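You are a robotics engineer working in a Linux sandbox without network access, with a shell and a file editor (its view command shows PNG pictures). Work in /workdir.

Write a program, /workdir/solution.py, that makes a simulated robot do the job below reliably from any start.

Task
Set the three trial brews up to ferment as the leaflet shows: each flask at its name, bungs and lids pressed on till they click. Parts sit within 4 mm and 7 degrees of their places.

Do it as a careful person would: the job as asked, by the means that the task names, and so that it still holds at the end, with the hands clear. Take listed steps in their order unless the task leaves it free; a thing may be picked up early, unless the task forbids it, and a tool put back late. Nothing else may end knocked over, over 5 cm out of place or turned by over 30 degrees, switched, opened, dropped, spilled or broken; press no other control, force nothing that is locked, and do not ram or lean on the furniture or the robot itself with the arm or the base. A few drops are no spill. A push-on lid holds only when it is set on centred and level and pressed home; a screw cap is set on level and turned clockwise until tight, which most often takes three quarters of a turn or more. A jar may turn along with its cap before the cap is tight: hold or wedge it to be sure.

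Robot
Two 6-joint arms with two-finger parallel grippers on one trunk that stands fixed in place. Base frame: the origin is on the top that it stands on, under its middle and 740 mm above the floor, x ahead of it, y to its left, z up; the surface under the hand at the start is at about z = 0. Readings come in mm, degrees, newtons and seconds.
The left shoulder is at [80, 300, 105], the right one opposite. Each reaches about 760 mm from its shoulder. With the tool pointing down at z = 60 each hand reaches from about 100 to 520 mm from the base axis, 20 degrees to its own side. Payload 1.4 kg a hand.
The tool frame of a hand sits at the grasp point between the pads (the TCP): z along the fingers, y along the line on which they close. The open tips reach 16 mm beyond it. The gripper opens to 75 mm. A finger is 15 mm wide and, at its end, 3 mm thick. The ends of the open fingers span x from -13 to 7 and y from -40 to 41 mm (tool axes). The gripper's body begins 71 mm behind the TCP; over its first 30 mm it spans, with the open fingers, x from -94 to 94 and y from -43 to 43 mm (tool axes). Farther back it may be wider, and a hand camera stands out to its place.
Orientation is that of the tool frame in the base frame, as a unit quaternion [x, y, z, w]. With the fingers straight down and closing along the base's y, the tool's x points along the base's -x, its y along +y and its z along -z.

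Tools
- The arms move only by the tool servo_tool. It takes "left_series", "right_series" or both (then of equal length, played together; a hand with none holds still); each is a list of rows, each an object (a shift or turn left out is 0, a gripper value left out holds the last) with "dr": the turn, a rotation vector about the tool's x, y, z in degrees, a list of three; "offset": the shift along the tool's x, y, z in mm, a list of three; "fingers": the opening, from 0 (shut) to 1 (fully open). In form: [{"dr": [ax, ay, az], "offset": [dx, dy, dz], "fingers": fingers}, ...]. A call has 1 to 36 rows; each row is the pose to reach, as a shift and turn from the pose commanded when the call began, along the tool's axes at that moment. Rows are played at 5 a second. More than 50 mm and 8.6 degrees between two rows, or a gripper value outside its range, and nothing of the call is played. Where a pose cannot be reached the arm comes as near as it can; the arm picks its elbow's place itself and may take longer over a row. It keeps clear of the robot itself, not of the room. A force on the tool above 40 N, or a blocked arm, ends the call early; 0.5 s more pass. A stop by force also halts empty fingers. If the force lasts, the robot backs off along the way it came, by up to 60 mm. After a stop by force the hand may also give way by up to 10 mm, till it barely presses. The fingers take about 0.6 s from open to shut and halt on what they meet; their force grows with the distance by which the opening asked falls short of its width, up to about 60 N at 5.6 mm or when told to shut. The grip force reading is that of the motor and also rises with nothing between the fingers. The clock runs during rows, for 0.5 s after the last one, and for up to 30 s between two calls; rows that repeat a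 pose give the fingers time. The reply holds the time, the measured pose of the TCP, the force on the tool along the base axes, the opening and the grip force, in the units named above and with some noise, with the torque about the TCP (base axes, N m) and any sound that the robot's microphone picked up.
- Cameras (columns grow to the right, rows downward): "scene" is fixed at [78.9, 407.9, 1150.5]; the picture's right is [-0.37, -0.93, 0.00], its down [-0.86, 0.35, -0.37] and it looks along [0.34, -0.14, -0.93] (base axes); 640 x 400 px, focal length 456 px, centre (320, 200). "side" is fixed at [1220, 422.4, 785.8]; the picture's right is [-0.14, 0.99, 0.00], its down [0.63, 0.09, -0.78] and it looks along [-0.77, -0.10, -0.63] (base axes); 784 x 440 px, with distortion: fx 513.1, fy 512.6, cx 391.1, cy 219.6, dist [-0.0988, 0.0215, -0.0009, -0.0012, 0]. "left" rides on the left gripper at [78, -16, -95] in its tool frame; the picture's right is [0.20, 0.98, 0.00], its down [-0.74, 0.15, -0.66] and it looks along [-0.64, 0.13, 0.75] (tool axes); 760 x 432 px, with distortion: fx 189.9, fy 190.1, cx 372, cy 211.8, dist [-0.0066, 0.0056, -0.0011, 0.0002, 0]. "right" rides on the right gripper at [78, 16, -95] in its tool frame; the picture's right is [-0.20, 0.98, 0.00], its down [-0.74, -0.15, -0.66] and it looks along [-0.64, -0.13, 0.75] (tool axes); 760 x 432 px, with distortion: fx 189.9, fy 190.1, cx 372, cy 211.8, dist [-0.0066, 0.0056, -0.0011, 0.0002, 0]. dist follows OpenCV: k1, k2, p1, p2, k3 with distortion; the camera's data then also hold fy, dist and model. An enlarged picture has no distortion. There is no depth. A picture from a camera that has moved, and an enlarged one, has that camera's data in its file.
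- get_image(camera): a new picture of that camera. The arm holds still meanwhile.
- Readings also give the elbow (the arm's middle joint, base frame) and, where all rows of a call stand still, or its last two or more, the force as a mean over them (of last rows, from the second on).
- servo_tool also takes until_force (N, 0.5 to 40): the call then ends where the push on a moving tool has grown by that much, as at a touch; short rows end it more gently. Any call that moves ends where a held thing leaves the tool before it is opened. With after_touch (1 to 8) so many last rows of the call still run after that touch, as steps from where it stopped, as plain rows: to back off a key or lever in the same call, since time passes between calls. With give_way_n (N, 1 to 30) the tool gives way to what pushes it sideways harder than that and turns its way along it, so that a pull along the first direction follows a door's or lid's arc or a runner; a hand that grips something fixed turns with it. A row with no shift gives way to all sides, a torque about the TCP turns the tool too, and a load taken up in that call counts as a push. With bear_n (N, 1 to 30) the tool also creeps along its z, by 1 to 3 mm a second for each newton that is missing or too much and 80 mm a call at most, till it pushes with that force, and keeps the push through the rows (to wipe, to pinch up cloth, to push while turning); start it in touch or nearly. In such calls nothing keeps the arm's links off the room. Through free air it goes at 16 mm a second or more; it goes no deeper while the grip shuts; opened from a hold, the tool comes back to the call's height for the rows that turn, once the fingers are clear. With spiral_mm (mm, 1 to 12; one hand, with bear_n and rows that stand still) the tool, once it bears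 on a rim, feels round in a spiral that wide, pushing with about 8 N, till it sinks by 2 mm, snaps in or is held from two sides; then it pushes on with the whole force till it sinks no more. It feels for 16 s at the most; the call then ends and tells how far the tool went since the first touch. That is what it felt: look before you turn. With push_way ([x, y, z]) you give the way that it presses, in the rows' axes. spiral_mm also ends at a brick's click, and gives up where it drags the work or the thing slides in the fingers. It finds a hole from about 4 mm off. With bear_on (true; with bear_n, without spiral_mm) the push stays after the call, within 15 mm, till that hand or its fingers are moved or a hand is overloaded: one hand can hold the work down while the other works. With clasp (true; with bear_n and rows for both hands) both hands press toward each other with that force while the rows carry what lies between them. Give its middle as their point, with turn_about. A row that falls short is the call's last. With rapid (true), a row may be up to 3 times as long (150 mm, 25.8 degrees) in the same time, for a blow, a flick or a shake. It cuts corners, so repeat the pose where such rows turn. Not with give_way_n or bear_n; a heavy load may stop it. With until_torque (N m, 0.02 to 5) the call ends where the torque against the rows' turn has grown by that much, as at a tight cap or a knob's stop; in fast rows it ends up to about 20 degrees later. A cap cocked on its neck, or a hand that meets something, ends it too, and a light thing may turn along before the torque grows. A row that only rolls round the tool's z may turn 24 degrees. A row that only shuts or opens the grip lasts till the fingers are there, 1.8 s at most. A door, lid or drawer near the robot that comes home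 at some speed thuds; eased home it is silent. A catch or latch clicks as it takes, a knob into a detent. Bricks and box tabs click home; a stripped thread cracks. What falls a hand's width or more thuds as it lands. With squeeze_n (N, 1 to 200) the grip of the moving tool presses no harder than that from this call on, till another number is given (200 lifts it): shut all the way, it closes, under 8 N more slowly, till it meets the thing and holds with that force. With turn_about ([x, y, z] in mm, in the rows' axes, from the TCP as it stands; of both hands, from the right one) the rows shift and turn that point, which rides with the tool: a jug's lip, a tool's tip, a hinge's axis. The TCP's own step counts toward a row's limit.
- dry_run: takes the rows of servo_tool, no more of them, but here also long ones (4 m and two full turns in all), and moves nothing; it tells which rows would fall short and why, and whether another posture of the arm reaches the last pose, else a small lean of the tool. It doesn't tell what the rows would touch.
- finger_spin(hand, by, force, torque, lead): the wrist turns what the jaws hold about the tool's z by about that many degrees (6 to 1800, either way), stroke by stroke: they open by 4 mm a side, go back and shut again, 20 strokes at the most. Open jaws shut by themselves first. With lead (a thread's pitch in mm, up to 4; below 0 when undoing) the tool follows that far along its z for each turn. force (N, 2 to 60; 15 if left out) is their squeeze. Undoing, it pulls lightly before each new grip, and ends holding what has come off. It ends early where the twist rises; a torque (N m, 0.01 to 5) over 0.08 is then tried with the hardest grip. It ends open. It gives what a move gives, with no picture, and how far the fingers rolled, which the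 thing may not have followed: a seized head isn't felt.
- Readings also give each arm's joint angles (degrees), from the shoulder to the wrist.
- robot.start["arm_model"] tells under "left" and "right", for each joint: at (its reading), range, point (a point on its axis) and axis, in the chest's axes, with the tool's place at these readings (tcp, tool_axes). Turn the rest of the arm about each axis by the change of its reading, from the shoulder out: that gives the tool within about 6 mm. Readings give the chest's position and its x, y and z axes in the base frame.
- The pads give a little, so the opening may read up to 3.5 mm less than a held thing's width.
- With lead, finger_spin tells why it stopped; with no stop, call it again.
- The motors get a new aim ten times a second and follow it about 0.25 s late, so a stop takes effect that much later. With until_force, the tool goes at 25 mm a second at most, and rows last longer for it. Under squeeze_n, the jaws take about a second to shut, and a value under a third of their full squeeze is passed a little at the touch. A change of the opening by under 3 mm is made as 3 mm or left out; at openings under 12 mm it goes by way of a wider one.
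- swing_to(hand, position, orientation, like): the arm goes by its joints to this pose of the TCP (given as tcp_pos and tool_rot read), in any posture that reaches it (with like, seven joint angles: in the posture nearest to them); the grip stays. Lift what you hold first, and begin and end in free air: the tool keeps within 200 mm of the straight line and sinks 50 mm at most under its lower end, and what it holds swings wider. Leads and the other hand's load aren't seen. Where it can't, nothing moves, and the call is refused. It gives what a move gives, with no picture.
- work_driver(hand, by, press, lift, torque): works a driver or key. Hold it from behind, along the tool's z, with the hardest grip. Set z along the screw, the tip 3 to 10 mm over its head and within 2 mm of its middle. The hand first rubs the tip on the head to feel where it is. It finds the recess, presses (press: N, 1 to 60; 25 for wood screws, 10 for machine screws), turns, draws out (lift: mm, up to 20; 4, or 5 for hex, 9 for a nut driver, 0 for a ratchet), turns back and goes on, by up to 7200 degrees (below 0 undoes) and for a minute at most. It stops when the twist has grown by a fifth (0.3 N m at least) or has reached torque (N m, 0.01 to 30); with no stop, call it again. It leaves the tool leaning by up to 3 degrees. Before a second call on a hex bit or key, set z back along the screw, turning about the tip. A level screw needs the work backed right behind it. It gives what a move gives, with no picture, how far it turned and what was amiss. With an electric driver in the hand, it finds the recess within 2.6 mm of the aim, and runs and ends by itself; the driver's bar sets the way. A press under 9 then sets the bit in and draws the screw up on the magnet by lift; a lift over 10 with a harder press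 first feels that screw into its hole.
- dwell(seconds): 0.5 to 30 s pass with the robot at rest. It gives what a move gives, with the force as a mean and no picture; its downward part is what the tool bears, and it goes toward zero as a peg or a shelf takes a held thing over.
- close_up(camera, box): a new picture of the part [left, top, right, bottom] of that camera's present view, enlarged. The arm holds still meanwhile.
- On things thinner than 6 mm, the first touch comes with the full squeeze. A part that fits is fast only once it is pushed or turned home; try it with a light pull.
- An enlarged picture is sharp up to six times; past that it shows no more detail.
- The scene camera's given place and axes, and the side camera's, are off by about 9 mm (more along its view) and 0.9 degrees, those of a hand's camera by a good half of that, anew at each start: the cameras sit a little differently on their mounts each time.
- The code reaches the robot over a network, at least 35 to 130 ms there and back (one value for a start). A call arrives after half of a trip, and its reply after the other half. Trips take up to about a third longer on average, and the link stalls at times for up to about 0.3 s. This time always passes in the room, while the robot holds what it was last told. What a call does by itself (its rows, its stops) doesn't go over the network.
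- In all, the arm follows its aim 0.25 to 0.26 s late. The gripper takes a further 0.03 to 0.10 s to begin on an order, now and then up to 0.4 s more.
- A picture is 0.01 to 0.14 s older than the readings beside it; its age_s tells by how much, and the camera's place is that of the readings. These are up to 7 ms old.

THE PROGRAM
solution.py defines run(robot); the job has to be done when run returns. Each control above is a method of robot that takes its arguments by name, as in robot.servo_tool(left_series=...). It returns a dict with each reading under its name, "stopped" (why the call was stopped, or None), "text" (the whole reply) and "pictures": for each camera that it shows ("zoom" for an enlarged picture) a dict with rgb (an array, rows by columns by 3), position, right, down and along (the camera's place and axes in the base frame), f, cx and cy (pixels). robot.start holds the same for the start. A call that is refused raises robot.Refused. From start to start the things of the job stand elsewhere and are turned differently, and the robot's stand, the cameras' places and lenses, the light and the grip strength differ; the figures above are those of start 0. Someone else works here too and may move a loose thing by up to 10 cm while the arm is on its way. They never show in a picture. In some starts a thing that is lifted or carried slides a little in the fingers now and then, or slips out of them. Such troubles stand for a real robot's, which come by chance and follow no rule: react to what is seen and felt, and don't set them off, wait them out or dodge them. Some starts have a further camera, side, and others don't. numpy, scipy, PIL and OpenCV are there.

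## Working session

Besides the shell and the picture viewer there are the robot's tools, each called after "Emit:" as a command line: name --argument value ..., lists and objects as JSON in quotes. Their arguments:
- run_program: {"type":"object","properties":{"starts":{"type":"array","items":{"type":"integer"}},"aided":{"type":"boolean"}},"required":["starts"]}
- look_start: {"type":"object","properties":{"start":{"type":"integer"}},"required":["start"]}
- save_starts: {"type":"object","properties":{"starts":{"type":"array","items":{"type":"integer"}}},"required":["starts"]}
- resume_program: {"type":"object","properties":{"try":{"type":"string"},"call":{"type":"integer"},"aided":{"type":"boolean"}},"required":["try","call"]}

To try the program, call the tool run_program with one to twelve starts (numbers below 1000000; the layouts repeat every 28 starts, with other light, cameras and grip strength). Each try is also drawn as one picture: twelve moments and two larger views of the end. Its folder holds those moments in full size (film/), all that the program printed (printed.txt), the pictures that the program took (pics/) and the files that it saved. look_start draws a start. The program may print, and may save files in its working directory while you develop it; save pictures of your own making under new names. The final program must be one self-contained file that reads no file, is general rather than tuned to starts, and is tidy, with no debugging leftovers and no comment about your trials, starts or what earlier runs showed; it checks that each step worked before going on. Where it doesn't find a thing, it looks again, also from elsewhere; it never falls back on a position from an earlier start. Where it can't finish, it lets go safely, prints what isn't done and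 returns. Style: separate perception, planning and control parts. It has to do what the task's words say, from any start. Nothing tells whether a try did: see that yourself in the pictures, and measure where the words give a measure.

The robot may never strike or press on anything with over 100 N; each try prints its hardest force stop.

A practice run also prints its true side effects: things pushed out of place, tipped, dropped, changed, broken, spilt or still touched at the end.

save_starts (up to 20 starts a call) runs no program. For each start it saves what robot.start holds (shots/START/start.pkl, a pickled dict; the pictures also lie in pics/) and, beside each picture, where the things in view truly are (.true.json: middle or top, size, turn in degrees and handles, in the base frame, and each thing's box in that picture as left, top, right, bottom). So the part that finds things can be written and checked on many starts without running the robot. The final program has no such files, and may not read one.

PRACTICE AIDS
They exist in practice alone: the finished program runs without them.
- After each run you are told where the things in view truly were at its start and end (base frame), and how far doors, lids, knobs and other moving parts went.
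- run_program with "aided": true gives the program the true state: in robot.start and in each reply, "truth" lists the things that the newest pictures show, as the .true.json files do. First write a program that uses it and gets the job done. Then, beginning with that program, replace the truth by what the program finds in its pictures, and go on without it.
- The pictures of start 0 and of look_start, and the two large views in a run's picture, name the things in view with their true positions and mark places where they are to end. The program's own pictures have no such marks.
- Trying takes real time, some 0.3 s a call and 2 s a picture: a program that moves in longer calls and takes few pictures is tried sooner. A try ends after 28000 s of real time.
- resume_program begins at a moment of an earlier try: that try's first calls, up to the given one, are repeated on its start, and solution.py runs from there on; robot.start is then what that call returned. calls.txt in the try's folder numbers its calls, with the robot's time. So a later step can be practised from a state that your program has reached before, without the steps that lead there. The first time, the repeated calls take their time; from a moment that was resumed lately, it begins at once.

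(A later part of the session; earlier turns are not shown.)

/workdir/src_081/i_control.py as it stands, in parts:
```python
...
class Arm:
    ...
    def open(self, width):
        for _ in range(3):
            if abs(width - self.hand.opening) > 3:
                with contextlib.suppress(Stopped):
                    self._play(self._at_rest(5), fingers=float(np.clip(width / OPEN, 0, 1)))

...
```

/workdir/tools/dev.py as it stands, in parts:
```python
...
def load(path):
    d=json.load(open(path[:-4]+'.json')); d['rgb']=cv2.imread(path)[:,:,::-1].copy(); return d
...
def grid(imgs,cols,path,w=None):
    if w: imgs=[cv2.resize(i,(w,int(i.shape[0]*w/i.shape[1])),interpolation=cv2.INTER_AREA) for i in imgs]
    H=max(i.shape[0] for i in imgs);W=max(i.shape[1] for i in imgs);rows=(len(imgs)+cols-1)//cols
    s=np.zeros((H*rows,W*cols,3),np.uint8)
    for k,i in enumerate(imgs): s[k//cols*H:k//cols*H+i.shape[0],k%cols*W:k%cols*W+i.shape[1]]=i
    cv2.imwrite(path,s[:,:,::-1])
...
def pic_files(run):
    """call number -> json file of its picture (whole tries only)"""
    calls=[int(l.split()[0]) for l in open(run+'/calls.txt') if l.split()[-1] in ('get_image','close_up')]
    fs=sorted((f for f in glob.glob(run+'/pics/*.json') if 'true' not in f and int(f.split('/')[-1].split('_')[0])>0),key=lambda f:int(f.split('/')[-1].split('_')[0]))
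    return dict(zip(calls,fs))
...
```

Emit:
run_program --starts '[212,213,214,215,216,217,218,219,220,221,222,223]'

```text
start 212: the program ran to its end; ended at 947 s after 861 calls; force stops 0; side effects: none; picture: runs/085_start212/film.png
truly, at the start (base frame, mm): flask stand middle [436.0, 269.0, 12.0], turned -133.0 degrees; cider flask middle [591.0, 538.0, 78.0], turned -161.0 degrees; plum wine flask middle [746.0, 494.0, 78.0], turned -124.0 degrees; ginger beer flask middle [672.0, 656.0, 78.0], turned -114.0 degrees; catch jar middle [597.0, 251.0, 58.0], turned -158.0 degrees; airlock cup middle [363.0, -3.0, 52.0], turned -116.0 degrees; airlock float middle [209.0, 147.0, 15.0], turned -115.0 degrees; airlock cup middle [332.0, -65.0, 52.0], turned -116.0 degrees; airlock float middle [156.0, 25.0, 15.0], turned -152.0 degrees; blow-off tube middle [341.0, -153.0, 88.0], turned 154.0 degrees; bored bung middle [225.0, 85.0, 14.0], turned -110.0 degrees; bored bung middle [240.0, 9.0, 14.0], turned -151.0 degrees; bored bung middle [109.0, -39.0, 14.0], turned -100.0 degrees; airlock lid middle [137.0, 179.0, 6.0], turned -160.0 degrees; airlock lid middle [84.0, 68.0, 6.0], turned -133.0 degrees; airlock holder middle [330.0, -70.0, 35.0], turned -116.0 degrees
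truly, at the end (base frame, mm): flask stand middle [436.0, 269.0, 12.0], turned -133.0 degrees; cider flask middle [537.0, 373.0, 86.0], turned -168.0 degrees; plum wine flask middle [465.0, 294.0, 86.0], turned -162.0 degrees; ginger beer flask middle [394.0, 217.0, 86.0], turned -126.0 degrees; catch jar middle [334.0, 150.0, 66.0], turned 179.0 degrees; airlock cup middle [537.0, 372.0, 195.0], turned -65.0 degrees; airlock float middle [539.0, 372.0, 203.0], turned -28.0 degrees; airlock cup middle [465.0, 294.0, 195.0], turned -7.0 degrees; airlock float middle [466.0, 294.0, 203.0], turned -87.0 degrees; blow-off tube middle [366.0, 186.0, 140.0], turned -132.0 degrees; bored bung middle [465.0, 294.0, 161.0], turned -72.0 degrees; bored bung middle [394.0, 217.0, 161.0], turned -126.0 degrees; bored bung middle [537.0, 373.0, 161.0], turned 12.0 degrees; airlock lid middle [537.0, 372.0, 235.0], turned -137.0 degrees; airlock lid middle [465.0, 294.0, 235.0], turned -8.0 degrees; airlock holder middle [328.0, -67.0, 35.0], turned -118.0 degrees
own ci 0.1,-0.8 pl -0.8,-0.4 gi 0.1,-0.7 wa 1.3,0.3
placed 14 calls 861 sim 947 real 1842 wait 1730 []

start 213: the program ran to its end; ended at 1106 s after 953 calls; force stops 0; side effects: none; picture: runs/085_start213/film.png
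truly, at the start (base frame, mm): flask stand middle [443.0, 260.0, 12.0], turned -142.0 degrees; cider flask middle [671.0, 480.0, 78.0], turned -132.0 degrees; plum wine flask middle [822.0, 337.0, 78.0], turned -140.0 degrees; ginger beer flask middle [706.0, 590.0, 78.0], turned -168.0 degrees; catch jar middle [693.0, 275.0, 58.0], turned -141.0 degrees; airlock cup middle [402.0, -63.0, 52.0], turned -157.0 degrees; airlock float middle [200.0, 204.0, 15.0], turned -129.0 degrees; airlock cup middle [337.0, -90.0, 52.0], turned -157.0 degrees; airlock float middle [172.0, 88.0, 15.0], turned -118.0 degrees; blow-off tube middle [286.0, -162.0, 88.0], turned 113.0 degrees; bored bung middle [269.0, 61.0, 14.0], turned -161.0 degrees; bored bung middle [223.0, 6.0, 14.0], turned -154.0 degrees; bored bung middle [177.0, -71.0, 14.0], turned -126.0 degrees; airlock lid middle [108.0, 53.0, 6.0], turned -116.0 degrees; airlock lid middle [49.0, 107.0, 6.0], turned -125.0 degrees; airlock holder middle [333.0, -92.0, 35.0], turned -157.0 degrees
truly, at the end (base frame, mm): flask stand middle [443.0, 260.0, 12.0], turned -142.0 degrees; cider flask middle [560.0, 344.0, 86.0], turned -158.0 degrees; plum wine flask middle [477.0, 280.0, 86.0], turned -159.0 degrees; ginger beer flask middle [394.0, 215.0, 86.0], turned -172.0 degrees; catch jar middle [322.0, 160.0, 66.0], turned -171.0 degrees; airlock cup middle [476.0, 280.0, 195.0], turned -84.0 degrees; airlock float middle [560.0, 345.0, 203.0], turned -35.0 degrees; airlock cup middle [560.0, 344.0, 195.0], turned -53.0 degrees; airlock float middle [476.0, 280.0, 203.0], turned -27.0 degrees; blow-off tube middle [361.0, 189.0, 140.0], turned -143.0 degrees; bored bung middle [560.0, 344.0, 161.0], turned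 -158.0 degrees; bored bung middle [477.0, 280.0, 161.0], turned -69.0 degrees; bored bung middle [394.0, 215.0, 161.0], turned -82.0 degrees; airlock lid middle [476.0, 280.0, 235.0], turned 19.0 degrees; airlock lid middle [560.0, 344.0, 235.0], turned 21.0 degrees; airlock holder middle [331.0, -88.0, 35.0], turned -158.0 degrees
own ci 0.8,-1.4 pl 0.8,-0.4 gi -0.8,-0.3 wa 2.1,-0.7
placed 14 calls 953 sim 1106 real 2096 wait 1958 ["208 put: the plum can't be set down as it is held", "208 put: the plum can't be set down as it is held", "208 put: the plum can't be set down as it is held", "528 confirm: the bung doesn't sit as it should", "553 confirm: the bung doesn't sit as it should", "888 take: the tube isn't where it was"]

start 214: the program ran to its end; ended at 1256 s after 1016 calls; force stops 0; side effects: none; picture: runs/085_start214/film.png
truly, at the start (base frame, mm): flask stand middle [426.0, 295.0, 12.0], turned -125.0 degrees; cider flask middle [544.0, 593.0, 78.0], turned -131.0 degrees; plum wine flask middle [702.0, 459.0, 78.0], turned -153.0 degrees; ginger beer flask middle [672.0, 621.0, 78.0], turned -122.0 degrees; catch jar middle [708.0, 335.0, 58.0], turned -131.0 degrees; airlock cup middle [386.0, -43.0, 52.0], turned -170.0 degrees; airlock float middle [134.0, 234.0, 15.0], turned -147.0 degrees; airlock cup middle [317.0, -55.0, 52.0], turned -170.0 degrees; airlock float middle [162.0, 200.0, 15.0], turned -163.0 degrees; blow-off tube middle [251.0, -114.0, 88.0], turned 100.0 degrees; bored bung middle [264.0, 71.0, 14.0], turned -138.0 degrees; bored bung middle [192.0, 54.0, 14.0], turned -139.0 degrees; bored bung middle [108.0, -50.0, 14.0], turned -123.0 degrees; airlock lid middle [47.0, 143.0, 6.0],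 turned -161.0 degrees; airlock lid middle [101.0, 95.0, 6.0], turned -115.0 degrees; airlock holder middle [312.0, -55.0, 35.0], turned -170.0 degrees
truly, at the end (base frame, mm): flask stand middle [426.0, 295.0, 12.0], turned -125.0 degrees; cider flask middle [514.0, 410.0, 86.0], turned -152.0 degrees; plum wine flask middle [452.0, 324.0, 86.0], turned -172.0 degrees; ginger beer flask middle [391.0, 239.0, 86.0], turned 151.0 degrees; catch jar middle [340.0, 165.0, 66.0], turned -154.0 degrees; airlock cup middle [452.0, 324.0, 195.0], turned -38.0 degrees; airlock float middle [514.0, 410.0, 203.0], turned -91.0 degrees; airlock cup middle [514.0, 410.0, 195.0], turned -96.0 degrees; airlock float middle [453.0, 325.0, 203.0], turned -43.0 degrees; blow-off tube middle [367.0, 205.0, 140.0], turned -125.0 degrees; bored bung middle [391.0, 239.0, 161.0], turned -119.0 degrees; bored bung middle [452.0, 324.0, 161.0], turned -82.0 degrees; bored bung middle [514.0, 410.0, 161.0], turned 28.0 degrees; airlock lid middle [514.0, 410.0, 235.0], turned -43.0 degrees; airlock lid middle [452.0, 324.0, 235.0], turned 7.0 degrees
own ci 1.4,0.8 pl 1.6,-0.7 gi -0.6,0.3 wa 1.2,0.1
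placed 14 calls 1016 sim 1256 real 2407 wait 2233 ['707 come_in: out of reach, approached as far as the arm can: row 5 (row 5: the arm ', "893 come_in: the arm can't reach there", "893 put: the tube can't be set down as it is held", "893 put: the tube can't be set down as it is held"]

start 215: the program ran to its end; ended at 997 s after 905 calls; force stops 0; side effects: none; picture: runs/085_start215/film.png
truly, at the start (base frame, mm): flask stand middle [413.0, 319.0, 12.0], turned -125.0 degrees; cider flask middle [611.0, 535.0, 78.0], turned -140.0 degrees; plum wine flask middle [735.0, 504.0, 78.0], turned -129.0 degrees; ginger beer flask middle [599.0, 665.0, 78.0], turned -120.0 degrees; catch jar middle [634.0, 226.0, 58.0], turned -102.0 degrees; airlock cup middle [292.0, -25.0, 52.0], turned -99.0 degrees; airlock float middle [276.0, 113.0, 15.0], turned -115.0 degrees; airlock cup middle [282.0, -95.0, 52.0], turned -99.0 degrees; airlock float middle [155.0, 279.0, 15.0], turned -108.0 degrees; blow-off tube middle [317.0, -176.0, 88.0], turned 171.0 degrees; bored bung middle [371.0, 19.0, 14.0], turned -159.0 degrees; bored bung middle [195.0, 67.0, 14.0], turned -156.0 degrees; bored bung middle [129.0, -40.0, 14.0], turned -153.0 degrees; airlock lid middle [53.0, 143.0, 6.0], turned -165.0 degrees; airlock lid middle [97.0, 48.0, 6.0], turned -173.0 degrees; airlock holder middle [281.0, -100.0, 35.0], turned -99.0 degrees
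truly, at the end (base frame, mm): flask stand middle [413.0, 319.0, 12.0], turned -125.0 degrees; cider flask middle [502.0, 432.0, 86.0], turned 166.0 degrees; plum wine flask middle [441.0, 348.0, 86.0], turned -167.0 degrees; ginger beer flask middle [381.0, 264.0, 86.0], turned -166.0 degrees; catch jar middle [327.0, 188.0, 66.0], turned -114.0 degrees; airlock cup middle [441.0, 348.0, 195.0], turned -23.0 degrees; airlock float middle [440.0, 349.0, 203.0], turned -96.0 degrees; airlock cup middle [502.0, 433.0, 195.0], turned -21.0 degrees; airlock float middle [502.0, 432.0, 203.0], turned -57.0 degrees; blow-off tube middle [355.0, 229.0, 142.0], turned -126.0 degrees; bored bung middle [502.0, 432.0, 161.0], turned -14.0 degrees; bored bung middle [441.0, 348.0, 161.0], turned -77.0 degrees; bored bung middle [381.0, 264.0, 161.0], turned -76.0 degrees; airlock lid middle [502.0, 433.0, 235.0], turned -9.0 degrees; airlock lid middle [441.0, 348.0, 235.0], turned -38.0 degrees
own ci 0.4,-0.2 pl -0.4,0.1 gi -1.7,0.3 wa 1.9,-0.9
placed 14 calls 905 sim 997 real 1925 wait 1783 ["619 take: the float isn't where it was", "633 take: the float isn't where it was", "647 take: the float isn't where it was"]

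start 216: the program ran to its end; ended at 993 s after 848 calls; force stops 0; side effects: none; picture: runs/085_start216/film.png
truly, at the start (base frame, mm): flask stand middle [434.0, 287.0, 12.0], turned -117.0 degrees; cider flask middle [655.0, 473.0, 78.0], turned -126.0 degrees; plum wine flask middle [802.0, 350.0, 78.0], turned -110.0 degrees; ginger beer flask middle [562.0, 566.0, 78.0], turned -173.0 degrees; catch jar middle [712.0, 397.0, 58.0], turned -164.0 degrees; airlock cup middle [318.0, -39.0, 52.0], turned -125.0 degrees; airlock float middle [339.0, 45.0, 15.0], turned -166.0 degrees; airlock cup middle [278.0, -96.0, 52.0], turned -125.0 degrees; airlock float middle [137.0, 202.0, 15.0], turned -110.0 degrees; blow-off tube middle [274.0, -185.0, 88.0], turned 145.0 degrees; bored bung middle [422.0, 50.0, 14.0], turned -168.0 degrees; bored bung middle [226.0, -8.0, 14.0], turned -126.0 degrees; bored bung middle [156.0, -69.0, 14.0], turned -123.0 degrees; airlock lid middle [117.0, 131.0, 6.0], turned -124.0 degrees; airlock lid middle [95.0, -4.0, 6.0], turned -130.0 degrees; airlock holder middle [275.0, -100.0, 35.0], turned -125.0 degrees
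truly, at the end (base frame, mm): flask stand middle [434.0, 287.0, 12.0], turned -117.0 degrees; cider flask middle [506.0, 415.0, 86.0], turned -154.0 degrees; plum wine flask middle [455.0, 319.0, 86.0], turned -136.0 degrees; ginger beer flask middle [408.0, 225.0, 86.0], turned 137.0 degrees; catch jar middle [367.0, 145.0, 66.0], turned 123.0 degrees; airlock cup middle [456.0, 319.0, 195.0], turned -38.0 degrees; airlock float middle [456.0, 319.0, 203.0], turned -142.0 degrees; airlock cup middle [506.0, 415.0, 195.0], turned -60.0 degrees; airlock float middle [506.0, 416.0, 203.0], turned -91.0 degrees; blow-off tube middle [388.0, 188.0, 140.0], turned -118.0 degrees; bored bung middle [506.0, 415.0, 161.0], turned -154.0 degrees; bored bung middle [455.0, 319.0, 161.0], turned -46.0 degrees; bored bung middle [408.0, 225.0, 161.0], turned -43.0 degrees; airlock lid middle [506.0, 415.0, 235.0], turned 44.0 degrees; airlock lid middle [456.0, 319.0, 235.0], turned 40.0 degrees; airlock holder middle [275.0, -98.0, 35.0], turned -124.0 degrees
own ci -1.6,-0.5 pl 0.6,-1.2 gi -1.2,-0.8 wa 2.2,-1.2
placed 14 calls 848 sim 993 real 1865 wait 1732 []

start 217: the program ran to its end; ended at 1248 s after 1091 calls; force stops 0; side effects: none; picture: runs/085_start217/film.png
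truly, at the start (base frame, mm): flask stand middle [408.0, 217.0, 12.0], turned -133.0 degrees; cider flask middle [444.0, 459.0, 78.0], turned -122.0 degrees; plum wine flask middle [719.0, 386.0, 78.0], turned -145.0 degrees; ginger beer flask middle [612.0, 507.0, 78.0], turned -125.0 degrees; catch jar middle [643.0, 275.0, 58.0], turned -151.0 degrees; airlock cup middle [419.0, -5.0, 52.0], turned -144.0 degrees; airlock float middle [153.0, 110.0, 15.0], turned -149.0 degrees; airlock cup middle [362.0, -46.0, 52.0], turned -144.0 degrees; airlock float middle [196.0, 156.0, 15.0], turned -133.0 degrees; blow-off tube middle [328.0, -128.0, 88.0], turned 126.0 degrees; bored bung middle [226.0, 30.0, 14.0], turned -151.0 degrees; bored bung middle [194.0, -39.0, 14.0], turned -150.0 degrees; bored bung middle [170.0, -117.0, 14.0], turned -115.0 degrees; airlock lid middle [86.0, 124.0, 6.0], turned -134.0 degrees; airlock lid middle [61.0, -120.0, 6.0], turned -151.0 degrees; airlock holder middle [358.0, -49.0, 35.0], turned -144.0 degrees
truly, at the end (base frame, mm): flask stand middle [408.0, 217.0, 12.0], turned -133.0 degrees; cider flask middle [509.0, 320.0, 86.0], turned -155.0 degrees; plum wine flask middle [440.0, 245.0, 86.0], turned -156.0 degrees; ginger beer flask middle [367.0, 166.0, 86.0], turned 150.0 degrees; catch jar middle [306.0, 99.0, 66.0], turned 174.0 degrees; airlock cup middle [440.0, 245.0, 195.0], turned -42.0 degrees; airlock float middle [509.0, 320.0, 203.0], turned -32.0 degrees; airlock cup middle [509.0, 320.0, 195.0], turned -27.0 degrees; airlock float middle [441.0, 245.0, 203.0], turned -56.0 degrees; blow-off tube middle [303.0, 88.0, 19.0], turned -124.0 degrees; bored bung middle [367.0, 166.0, 161.0], turned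 -120.0 degrees; bored bung middle [509.0, 320.0, 161.0], turned -65.0 degrees; bored bung middle [440.0, 245.0, 161.0], turned -66.0 degrees; airlock lid middle [509.0, 320.0, 235.0], turned -74.0 degrees; airlock lid middle [440.0, 245.0, 235.0], turned -20.0 degrees
Stopped, because the tube isn't where it was. Not in place: tube (ginger).
own ci 0.6,-1.2 pl -0.1,-1.0 gi -0.5,-1.3 wa 2.1,-0.7
placed 13 calls 1091 sim 1248 real 2278 wait 2107 ["785 glide: the arm can't reach there", "824 confirm: the tube isn't where it was", "859 find: the tube isn't where it was", "892 find: the tube isn't where it was", "925 find: the tube isn't where it was", "958 find: the tube isn't where it was", "991 find: the tube isn't where it was", "1024 find: the tube isn't where it was"]

start 218: the program ran to its end; ended at 919 s after 808 calls; force stops 0; side effects: none; picture: runs/085_start218/film.png
truly, at the start (base frame, mm): flask stand middle [432.0, 242.0, 12.0], turned -135.0 degrees; cider flask middle [566.0, 483.0, 78.0], turned -140.0 degrees; plum wine flask middle [772.0, 435.0, 78.0], turned -140.0 degrees; ginger beer flask middle [644.0, 563.0, 78.0], turned -159.0 degrees; catch jar middle [635.0, 410.0, 58.0], turned -99.0 degrees; airlock cup middle [397.0, 6.0, 52.0], turned -141.0 degrees; airlock float middle [238.0, 94.0, 15.0], turned -159.0 degrees; airlock cup middle [343.0, -39.0, 52.0], turned -141.0 degrees; airlock float middle [215.0, 184.0, 15.0], turned -153.0 degrees; blow-off tube middle [315.0, -123.0, 88.0], turned 129.0 degrees; bored bung middle [281.0, 56.0, 14.0], turned -141.0 degrees; bored bung middle [234.0, 20.0, 14.0], turned -136.0 degrees; bored bung middle [162.0, -49.0, 14.0], turned -128.0 degrees; airlock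 lid middle [73.0, 88.0, 6.0], turned -121.0 degrees; airlock lid middle [147.0, -151.0, 6.0], turned -121.0 degrees; airlock holder middle [339.0, -42.0, 35.0], turned -141.0 degrees
truly, at the end (base frame, mm): flask stand middle [432.0, 242.0, 12.0], turned -135.0 degrees; cider flask middle [536.0, 341.0, 86.0], turned -158.0 degrees; plum wine flask middle [461.0, 266.0, 86.0], turned -167.0 degrees; ginger beer flask middle [388.0, 192.0, 86.0], turned -168.0 degrees; catch jar middle [325.0, 128.0, 66.0], turned -174.0 degrees; airlock cup middle [536.0, 341.0, 195.0], turned -101.0 degrees; airlock float middle [537.0, 341.0, 203.0], turned -177.0 degrees; airlock cup middle [462.0, 267.0, 195.0], turned -18.0 degrees; airlock float middle [460.0, 267.0, 203.0], turned -70.0 degrees; blow-off tube middle [359.0, 162.0, 140.0], turned -134.0 degrees; bored bung middle [536.0, 341.0, 161.0], turned -158.0 degrees; bored bung middle [461.0, 266.0, 161.0], turned -167.0 degrees; bored bung middle [388.0, 192.0, 161.0], turned -78.0 degrees; airlock lid middle [536.0, 341.0, 235.0], turned 17.0 degrees; airlock lid middle [462.0, 267.0, 235.0], turned -29.0 degrees; airlock holder middle [338.0, -41.0, 35.0], turned -140.0 degrees
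own ci 1.3,-2.2 pl 1.7,-1.1 gi -1.7,-0.2 wa 2.0,-0.2
placed 14 calls 808 sim 919 real 1766 wait 1650 []

start 219: the program ran to its end; ended at 886 s after 768 calls; force stops 0; side effects: none; picture: runs/085_start219/film.png
truly, at the start (base frame, mm): flask stand middle [385.0, 221.0, 12.0], turned -126.0 degrees; cider flask middle [518.0, 526.0, 78.0], turned -133.0 degrees; plum wine flask middle [610.0, 370.0, 78.0], turned -146.0 degrees; ginger beer flask middle [653.0, 561.0, 78.0], turned -169.0 degrees; catch jar middle [705.0, 316.0, 58.0], turned -149.0 degrees; airlock cup middle [409.0, -33.0, 52.0], turned -131.0 degrees; airlock float middle [152.0, 170.0, 15.0], turned -101.0 degrees; airlock cup middle [363.0, -86.0, 52.0], turned -131.0 degrees; airlock float middle [179.0, 94.0, 15.0], turned -157.0 degrees; blow-off tube middle [350.0, -174.0, 88.0], turned 139.0 degrees; bored bung middle [268.0, -67.0, 14.0], turned -118.0 degrees; bored bung middle [181.0, -42.0, 14.0], turned -147.0 degrees; bored bung middle [181.0, -143.0, 14.0], turned -111.0 degrees; airlock lid middle [99.0, 41.0, 6.0], turned -135.0 degrees; airlock lid middle [120.0, -189.0, 6.0], turned -105.0 degrees; airlock holder middle [360.0, -90.0, 35.0], turned -131.0 degrees
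truly, at the end (base frame, mm): flask stand middle [385.0, 221.0, 12.0], turned -126.0 degrees; cider flask middle [473.0, 335.0, 86.0], turned -143.0 degrees; plum wine flask middle [412.0, 250.0, 86.0], turned -166.0 degrees; ginger beer flask middle [351.0, 167.0, 86.0], turned 95.0 degrees; catch jar middle [297.0, 92.0, 66.0], turned 96.0 degrees; airlock cup middle [412.0, 250.0, 195.0], turned -39.0 degrees; airlock float middle [475.0, 335.0, 203.0], turned 36.0 degrees; airlock cup middle [473.0, 335.0, 195.0], turned -85.0 degrees; airlock float middle [414.0, 250.0, 203.0], turned -133.0 degrees; blow-off tube middle [325.0, 132.0, 141.0], turned -126.0 degrees; bored bung middle [351.0, 167.0, 161.0], turned -85.0 degrees; bored bung middle [412.0, 250.0, 161.0], turned -76.0 degrees; bored bung middle [473.0, 335.0, 161.0], turned -53.0 degrees; airlock lid middle [412.0, 250.0, 235.0], turned -2.0 degrees; airlock lid middle [473.0, 335.0, 235.0], turned 33.0 degrees
own ci -0.3,-2.4 pl 0.1,-1.9 gi -1.2,-1.4 wa 1.4,-0.1
placed 14 calls 768 sim 886 real 1671 wait 1561 ["654 confirm: the lid doesn't sit as it should"]

start 220: the program ran to its end; ended at 1001 s after 801 calls; force stops 0; side effects: none; picture: runs/085_start220/film.png
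truly, at the start (base frame, mm): flask stand middle [391.0, 263.0, 12.0], turned -146.0 degrees; cider flask middle [553.0, 492.0, 78.0], turned -136.0 degrees; plum wine flask middle [720.0, 439.0, 78.0], turned -110.0 degrees; ginger beer flask middle [688.0, 553.0, 78.0], turned -131.0 degrees; catch jar middle [601.0, 181.0, 58.0], turned -114.0 degrees; airlock cup middle [338.0, -51.0, 52.0], turned -110.0 degrees; airlock float middle [164.0, 109.0, 15.0], turned -135.0 degrees; airlock cup middle [314.0, -116.0, 52.0], turned -110.0 degrees; airlock float middle [93.0, 75.0, 15.0], turned -143.0 degrees; blow-off tube middle [331.0, -205.0, 88.0], turned 157.0 degrees; bored bung middle [188.0, 55.0, 14.0], turned -121.0 degrees; bored bung middle [111.0, 136.0, 14.0], turned -96.0 degrees; bored bung middle [67.0, -98.0, 14.0], turned -159.0 degrees; airlock lid middle [176.0, -41.0, 6.0], turned -148.0 degrees; airlock lid middle [7.0, 103.0, 6.0], turned -140.0 degrees; airlock holder middle [312.0, -121.0, 35.0], turned -110.0 degrees
truly, at the end (base frame, mm): flask stand middle [391.0, 263.0, 12.0], turned -146.0 degrees; cider flask middle [514.0, 339.0, 86.0], turned -152.0 degrees; plum wine flask middle [428.0, 283.0, 86.0], turned -138.0 degrees; ginger beer flask middle [338.0, 222.0, 86.0], turned -157.0 degrees; catch jar middle [263.0, 172.0, 66.0], turned -136.0 degrees; airlock cup middle [429.0, 283.0, 195.0], turned -36.0 degrees; airlock float middle [430.0, 283.0, 203.0], turned -115.0 degrees; airlock cup middle [515.0, 339.0, 195.0], turned -41.0 degrees; airlock float middle [514.0, 340.0, 203.0], turned -18.0 degrees; blow-off tube middle [303.0, 199.0, 140.0], turned -147.0 degrees; bored bung middle [338.0, 222.0, 161.0],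 turned -67.0 degrees; bored bung middle [514.0, 339.0, 161.0], turned -62.0 degrees; bored bung middle [428.0, 283.0, 161.0], turned -48.0 degrees; airlock lid middle [429.0, 283.0, 235.0], turned -82.0 degrees; airlock lid middle [515.0, 339.0, 235.0], turned -61.0 degrees; airlock holder middle [307.0, -114.0, 35.0], turned -113.0 degrees
own ci 0.1,-0.8 pl -2.4,-1.6 gi -1.3,-0.5 wa 1.9,-1.3
placed 14 calls 801 sim 1001 real 1896 wait 1773 []

start 221: the program ran to its end; ended at 938 s after 750 calls; force stops 0; side effects: none; picture: runs/085_start221/film.png
truly, at the start (base frame, mm): flask stand middle [423.0, 226.0, 12.0], turned -137.0 degrees; cider flask middle [422.0, 422.0, 78.0], turned -130.0 degrees; plum wine flask middle [704.0, 391.0, 78.0], turned -116.0 degrees; ginger beer flask middle [601.0, 556.0, 78.0], turned -157.0 degrees; catch jar middle [649.0, 278.0, 58.0], turned -124.0 degrees; airlock cup middle [370.0, -31.0, 52.0], turned -125.0 degrees; airlock float middle [234.0, 171.0, 15.0], turned -135.0 degrees; airlock cup middle [330.0, -88.0, 52.0], turned -125.0 degrees; airlock float middle [176.0, 100.0, 15.0], turned -162.0 degrees; blow-off tube middle [326.0, -176.0, 88.0], turned 145.0 degrees; bored bung middle [274.0, 21.0, 14.0], turned -128.0 degrees; bored bung middle [212.0, -29.0, 14.0], turned -139.0 degrees; bored bung middle [88.0, 50.0, 14.0], turned -162.0 degrees; airlock lid middle [32.0, 88.0, 6.0], turned -141.0 degrees; airlock lid middle [148.0, -109.0, 6.0], turned -132.0 degrees; airlock holder middle [328.0, -92.0, 35.0], turned -125.0 degrees
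truly, at the end (base frame, mm): flask stand middle [423.0, 226.0, 12.0], turned -137.0 degrees; cider flask middle [530.0, 321.0, 86.0], turned -149.0 degrees; plum wine flask middle [453.0, 249.0, 86.0], turned -145.0 degrees; ginger beer flask middle [377.0, 177.0, 86.0], turned 167.0 degrees; catch jar middle [312.0, 115.0, 66.0], turned -158.0 degrees; airlock cup middle [454.0, 249.0, 195.0], turned -30.0 degrees; airlock float middle [530.0, 321.0, 203.0], turned -61.0 degrees; airlock cup middle [530.0, 321.0, 195.0], turned -40.0 degrees; airlock float middle [454.0, 249.0, 203.0], turned -81.0 degrees; blow-off tube middle [347.0, 149.0, 140.0], turned -137.0 degrees; bored bung middle [453.0, 249.0, 161.0], turned -145.0 degrees; bored bung middle [377.0, 177.0, 161.0], turned -103.0 degrees; bored bung middle [530.0, 321.0, 161.0], turned 31.0 degrees; airlock lid middle [530.0, 321.0, 235.0], turned -68.0 degrees; airlock lid middle [454.0, 249.0, 235.0], turned -61.0 degrees
own ci 0.7,-1.9 pl 1.6,-1.4 gi -1.7,-0.8 wa 2.2,-1.1
placed 14 calls 750 sim 938 real 1745 wait 1625 []

start 222: the program ran to its end; ended at 1070 s after 970 calls; force stops 0; side effects: none; picture: runs/085_start222/film.png
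truly, at the start (base frame, mm): flask stand middle [447.0, 273.0, 12.0], turned -132.0 degrees; cider flask middle [584.0, 537.0, 78.0], turned -152.0 degrees; plum wine flask middle [755.0, 383.0, 78.0], turned -142.0 degrees; ginger beer flask middle [731.0, 552.0, 78.0], turned -155.0 degrees; catch jar middle [599.0, 244.0, 58.0], turned -109.0 degrees; airlock cup middle [280.0, 1.0, 52.0], turned -125.0 degrees; airlock float middle [188.0, 142.0, 15.0], turned -116.0 degrees; airlock cup middle [239.0, -56.0, 52.0], turned -125.0 degrees; airlock float middle [102.0, 154.0, 15.0], turned -124.0 degrees; blow-off tube middle [234.0, -145.0, 88.0], turned 145.0 degrees; bored bung middle [234.0, 74.0, 14.0], turned -124.0 degrees; bored bung middle [186.0, 31.0, 14.0], turned -103.0 degrees; bored bung middle [98.0, -40.0, 14.0], turned -134.0 degrees; airlock lid middle [122.0, 216.0, 6.0], turned -124.0 degrees; airlock lid middle [-42.0, 99.0, 6.0], turned -112.0 degrees; airlock holder middle [236.0, -60.0, 35.0], turned -125.0 degrees
truly, at the end (base frame, mm): flask stand middle [447.0, 273.0, 12.0], turned -132.0 degrees; cider flask middle [547.0, 377.0, 86.0], turned -177.0 degrees; plum wine flask middle [477.0, 298.0, 86.0], turned -154.0 degrees; ginger beer flask middle [406.0, 222.0, 86.0], turned 84.0 degrees; catch jar middle [347.0, 152.0, 66.0], turned -127.0 degrees; airlock cup middle [477.0, 298.0, 195.0], turned -30.0 degrees; airlock float middle [478.0, 300.0, 203.0], turned -105.0 degrees; airlock cup middle [547.0, 377.0, 195.0], turned -26.0 degrees; airlock float middle [547.0, 379.0, 203.0], turned 20.0 degrees; blow-off tube middle [379.0, 189.0, 141.0], turned -131.0 degrees; bored bung middle [477.0, 298.0, 161.0], turned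 -64.0 degrees; bored bung middle [406.0, 222.0, 161.0], turned -6.0 degrees; bored bung middle [547.0, 377.0, 161.0], turned 3.0 degrees; airlock lid middle [547.0, 377.0, 235.0], turned -105.0 degrees; airlock lid middle [477.0, 298.0, 235.0], turned -7.0 degrees; airlock holder middle [236.0, -58.0, 35.0], turned -126.0 degrees
own ci -0.5,-0.6 pl 0.3,-0.3 gi -1.7,0.3 wa 2.0,0.5
placed 14 calls 970 sim 1070 real 2071 wait 1940 []

start 223: the program ran to its end; ended at 1198 s after 1051 calls; force stops 0; side effects: none; picture: runs/085_start223/film.png
truly, at the start (base frame, mm): flask stand middle [436.0, 89.0, 12.0], turned -175.0 degrees; cider flask middle [712.0, 81.0, 78.0], turned -152.0 degrees; plum wine flask middle [805.0, -77.0, 78.0], turned 171.0 degrees; ginger beer flask middle [800.0, 194.0, 78.0], turned -152.0 degrees; catch jar middle [573.0, -113.0, 58.0], turned -173.0 degrees; airlock cup middle [299.0, -122.0, 52.0], turned 166.0 degrees; airlock float middle [326.0, 210.0, 15.0], turned -175.0 degrees; airlock cup middle [231.0, -106.0, 52.0], turned 166.0 degrees; airlock float middle [221.0, 216.0, 15.0], turned -146.0 degrees; blow-off tube middle [147.0, -133.0, 88.0], turned 76.0 degrees; bored bung middle [165.0, 20.0, 14.0], turned 170.0 degrees; bored bung middle [101.0, 37.0, 14.0], turned 177.0 degrees; bored bung middle [45.0, -77.0, 14.0], turned -173.0 degrees; airlock lid middle [187.0, 85.0, 6.0], turned -173.0 degrees; airlock lid middle [-12.0, 200.0, 6.0], turned -150.0 degrees; leaflet middle [551.0, -296.0, 133.0], turned 175.0 degrees
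truly, at the end (base frame, mm): flask stand middle [436.0, 89.0, 12.0], turned -175.0 degrees; cider flask middle [580.0, 96.0, 86.0], turned -134.0 degrees; plum wine flask middle [475.0, 86.0, 86.0], turned -145.0 degrees; ginger beer flask middle [374.0, 76.0, 86.0], turned 177.0 degrees; catch jar middle [281.0, 70.0, 66.0], turned 179.0 degrees; airlock cup middle [475.0, 86.0, 195.0], turned -108.0 degrees; airlock float middle [475.0, 85.0, 203.0], turned -170.0 degrees; airlock cup middle [580.0, 96.0, 195.0], turned -87.0 degrees; airlock float middle [581.0, 96.0, 203.0], turned 179.0 degrees; blow-off tube middle [330.0, 73.0, 143.0], turned -176.0 degrees; bored bung middle [374.0, 76.0, 162.0], turned 177.0 degrees; bored bung middle [475.0, 86.0, 161.0], turned -55.0 degrees; bored bung middle [580.0, 96.0, 161.0], turned -134.0 degrees; airlock lid middle [475.0, 86.0, 235.0], turned -174.0 degrees; airlock lid middle [580.0, 96.0, 235.0], turned 76.0 degrees; leaflet middle [556.0, -297.0, 133.0], turned 175.0 degrees
own ci 0.9,-0.3 pl 1.2,0.8 gi -1.6,1.6 wa 1.9,-0.6
placed 14 calls 1051 sim 1198 real 2253 wait 2089 ["578 confirm: the bung doesn't sit as it should", '874 put: there is no free way for the arm', '875 put: there is no free way for the arm', '876 put: there is no free way for the arm', '877 put: there is no free way for the arm', '878 put: there is no free way for the arm', '879 put: there is no free way for the arm', '880 put: there is no free way for the arm']
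```

```bash
cd /workdir; cut -c1-150 runs/085_start217/log.txt | grep -v "round\| bear " | awk '/place tube/,/\[826/' | head -100
```

```text
[755 t888] place tube:gi
 chose ('tube', 'ginger') 0.76 [302.3 -90.9]
 [755 t888] park R 1.22
 [755 t888] take L tube h-54/p40 on bung
  [762] left tube 75/75 at [70.4 -0.1  5.4] tilt 1.1
  [763] glide miss [-0.4  0.8 -2.4] z 175.1
  [764] come_in miss [-0.  -0.7 -1.8] z 166.2
  [765] left tube 44/44 at [70.5 -0.2  5.4] tilt 1.1
  [766] come_in miss [ 0.4  1.2 -0.9] z 167.0
  [767] left tube 49/50 at [70.5 -0.2  5.4] tilt 1.1
  [768] come_in miss [ 0.2  0.9 -0.4] z 167.6
  [769] left tube 40/45 at [70.5 -0.2  5.5] tilt 1.2
  [770] shut 7.9 38.5
  slid False 48 44 32 36 42 37 34 41 35 37 44 35
  [772] left tube 42/43 at [112.1 103.1  70.7] tilt 2.0 w 7.9
  [773] glide miss [ 2.6 -1.1 -3.7] z 181.4
  [774] left holder 50/50 at [359.9 -50.2   0.2] tilt 0.2
  slid True 50 44 36 47 42 34 36 44 35 34 40 35
  [776] left tube 41/42 at [ 94.5 100.1  84.6] tilt 9.2 w 7.9
  [777] glide miss [ 3.4 -0.9 -5.6] z 188.3
  [778] left holder NO 5/7 at [359.9 -50.2   0.2] tilt 0.2
  [779] left tube 49/46 at [ 94.5 100.2  84.7] tilt 1.0 w 7.9
  [780] glide miss [ 2.9 -0.1 -7.6] z 202.3
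  [781] left holder NO 4/4 at [359.9 -50.2   0.2] tilt 0.2
  [782] left tube 51/54 at [ 94.6 100.2  84.6] tilt 0.9 w 7.9
  [783] glide miss [  4.6   0.4 -10.7] z 215.3
  [784] left holder NO 4/5 at [359.9 -50.2   0.2] tilt 0.2
  [785] left tube 54/53 at [ 94.4 100.3  84.6] tilt 1.1 w 7.9
  FAIL glide the arm can't reach there
 [785 t920] recover the arm can't reach there
  [786] glide miss [ 0.7 -0.7 -1.5] z 264.1
 [786 t924] put L on bung
  leaving 0.63 h52/p29
  [790] left tube 46/50 off [-18.6 -63.4  82.2] [-22.1 -31.1  82.6] tilt [ 0.2 -0.5] w 7.9
  [793] side bung 83/83, water 83/83, tube 48/87 off [ 0.  -4.6 81.3] [-1.  -7.6 82.2] tilt [0.6 1.8] w 7.9
  slid True 52 54 60 60 53 59 60 34 56 36 34 30
  [795] left bung 62/63, water 74/74, tube 33/50 off [27.1 -3.6 80.9] [34.2 -8.4 74.6] tilt [-4.2  1.2] w 7.9
  [796] come_in miss [ 0.9  0.5 -0.2] z 302.0
  [797] left bung 54/53, water 65/66, tube 53/55 off [-0.9  0.7 78.4] [-0.6  1.1 78.1] tilt [-0.2 -0.3] w 7.9
  [797 t935] _lower L on bung h52/p29
   [798] glide miss [-0.2 -0.3 -0.6] z 290.7
   [799] left bung 51/55, water 66/67, tube 51/51 off [-0.5  0.8 66.8] [-0.6  0.7 66.9] tilt [ 0.1 -0.4] w 7.9
   [800] glide miss [-0.3  0.6 -1.7] z 279.2
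   [801] left bung 57/56, water 69/69, tube 51/55 off [-0.5  1.8 55.4] [-0.6  2.3 55.5] tilt [ 0.  -0.6] w 7.9
   [802] glide miss [-1.8 -0.8 -0.8] z 269.4
   [803] left bung 54/56, water 70/70, tube 50/58 off [-1.9  1.4 45.5] [-2.   3.  45.7] tilt [ 0.1 -0.6] w 7.9
   [804] glide miss [-0.4  1.  -1.5] z 258.1
   [805] left bung 56/57, water 70/70, tube 52/52 off [ 1.5  1.5 34. ] [ 1.3  2.4 34.3] tilt [ 0.1 -0.6] w 7.9
   [806] come_in miss [-1.9  0.1 -1. ] z 249.7
   [807] left bung 62/64, water 71/71, tube 57/55 off [ 0.9  1.8 25.2] [ 0.4  2.4 25.7] tilt [ 0.3 -0.3] w 7.9
   [808] come_in miss [ 1.3  0.8 -0.7] z 250.9
   [809] left bung 63/64, water 70/70, tube 51/56 off [ 2.4 -0.3 27.3] [ 2.4 -0.5 27.2] tilt [-0.  -0.1] w 7.9
   [810] glide miss [-0.6  0.   0.3] z 242.1
   [811] left bung 70/73, water 72/72, tube 55/55 off [ 1.6  0.6 18.7] [ 1.9  0.5 18.4] tilt [-0.2 -0. ] w 7.9
   [812] glide miss [-0.3 -0.4 -0.1] z 232.6
   slid True 51 56 63 58 54 63 45 56 69 46 54 63
   [814] left bung 70/70, water 70/70, tube 51/60 off [-7.8  1.1 -8.2] [-23.2   6.9   9.7] tilt [10.1 -2.8] w 7.9
   [815] glide miss [-0.2 -1.9  0.6] z 228.8
   [816] left bung 75/74, water 75/75, tube 52/49 off [-0.7 -0.2 -2.3] [-4.  -0.9  1. ] tilt [ 2.  -0.1] w 7.9
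   [817] press 2.0 [315.1 111.2 222.3] F [0.5, 2.2, -0.2]
   [818] left bung 79/81, water 78/76, tube 61/62 off [-1.5  5.1 -6.8] [-3.2  8.3 -5.4] tilt [ 1.  -1.8] w 7.9
  [818 t961] _let_go L on bung h52/p29
   !! 820 ['heard: thud']
 [820 t965] confirm L tube on bung
  [821] glide miss [ 0.3 -1.  -1.6] z 251.0
  [822] left bung 88/89, water 85/85, tube NO 16/14 at [ 60.7  70.1 -86.4] tilt 2.3
  [823] scene tube NO 22/22 at [ 60.7  70.1 -86.4] tilt 2.3
  [824] side tube NO 12/14 at [ 60.7  70.1 -86.4] tilt 2.3
  FAIL confirm the tube isn't where it was
[824 t968] recover the tube isn't where it was
 [824 t968] find tube
  [825] scene stand 69/69 at [411.8 216.1   0.4] tilt 0.1
  [826] scene tube NO 23/23 at [ 60.7  70.1 -86.4] tilt 2.3
```

```bash
cd /workdir; cat > /tmp/v.py <<'E'
exec(open('tools/dev.py').read())
run='runs/085_start217'; F=pic_files(run); ks=[k for k in F if 775<k<828]; print(ks)
E
python3 /tmp/v.py
```

```text
[776, 778, 779, 781, 782, 784, 785, 787, 789, 790, 792, 793, 794, 795, 797, 799, 801, 803, 805, 807, 809, 811, 813, 814, 816, 818, 822, 823, 824, 825, 826, 827]
```

```bash
cd /workdir; cat > /tmp/v.py <<'E'
exec(open('tools/dev.py').read())
run='runs/085_start217'; F=pic_files(run)
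imgs=[]
for n in (769,772,776,779,785,790,793,795,797,809,818,822):
    im=load(F[n][:-5]+'.png')['rgb']; cv2.putText(im,str(n),(10,40),0,1.3,(255,255,0),3); imgs.append(im)
grid(imgs,3,'/tmp/a.png',520)
E
python3 /tmp/v.py
```

```text
(no output)
```

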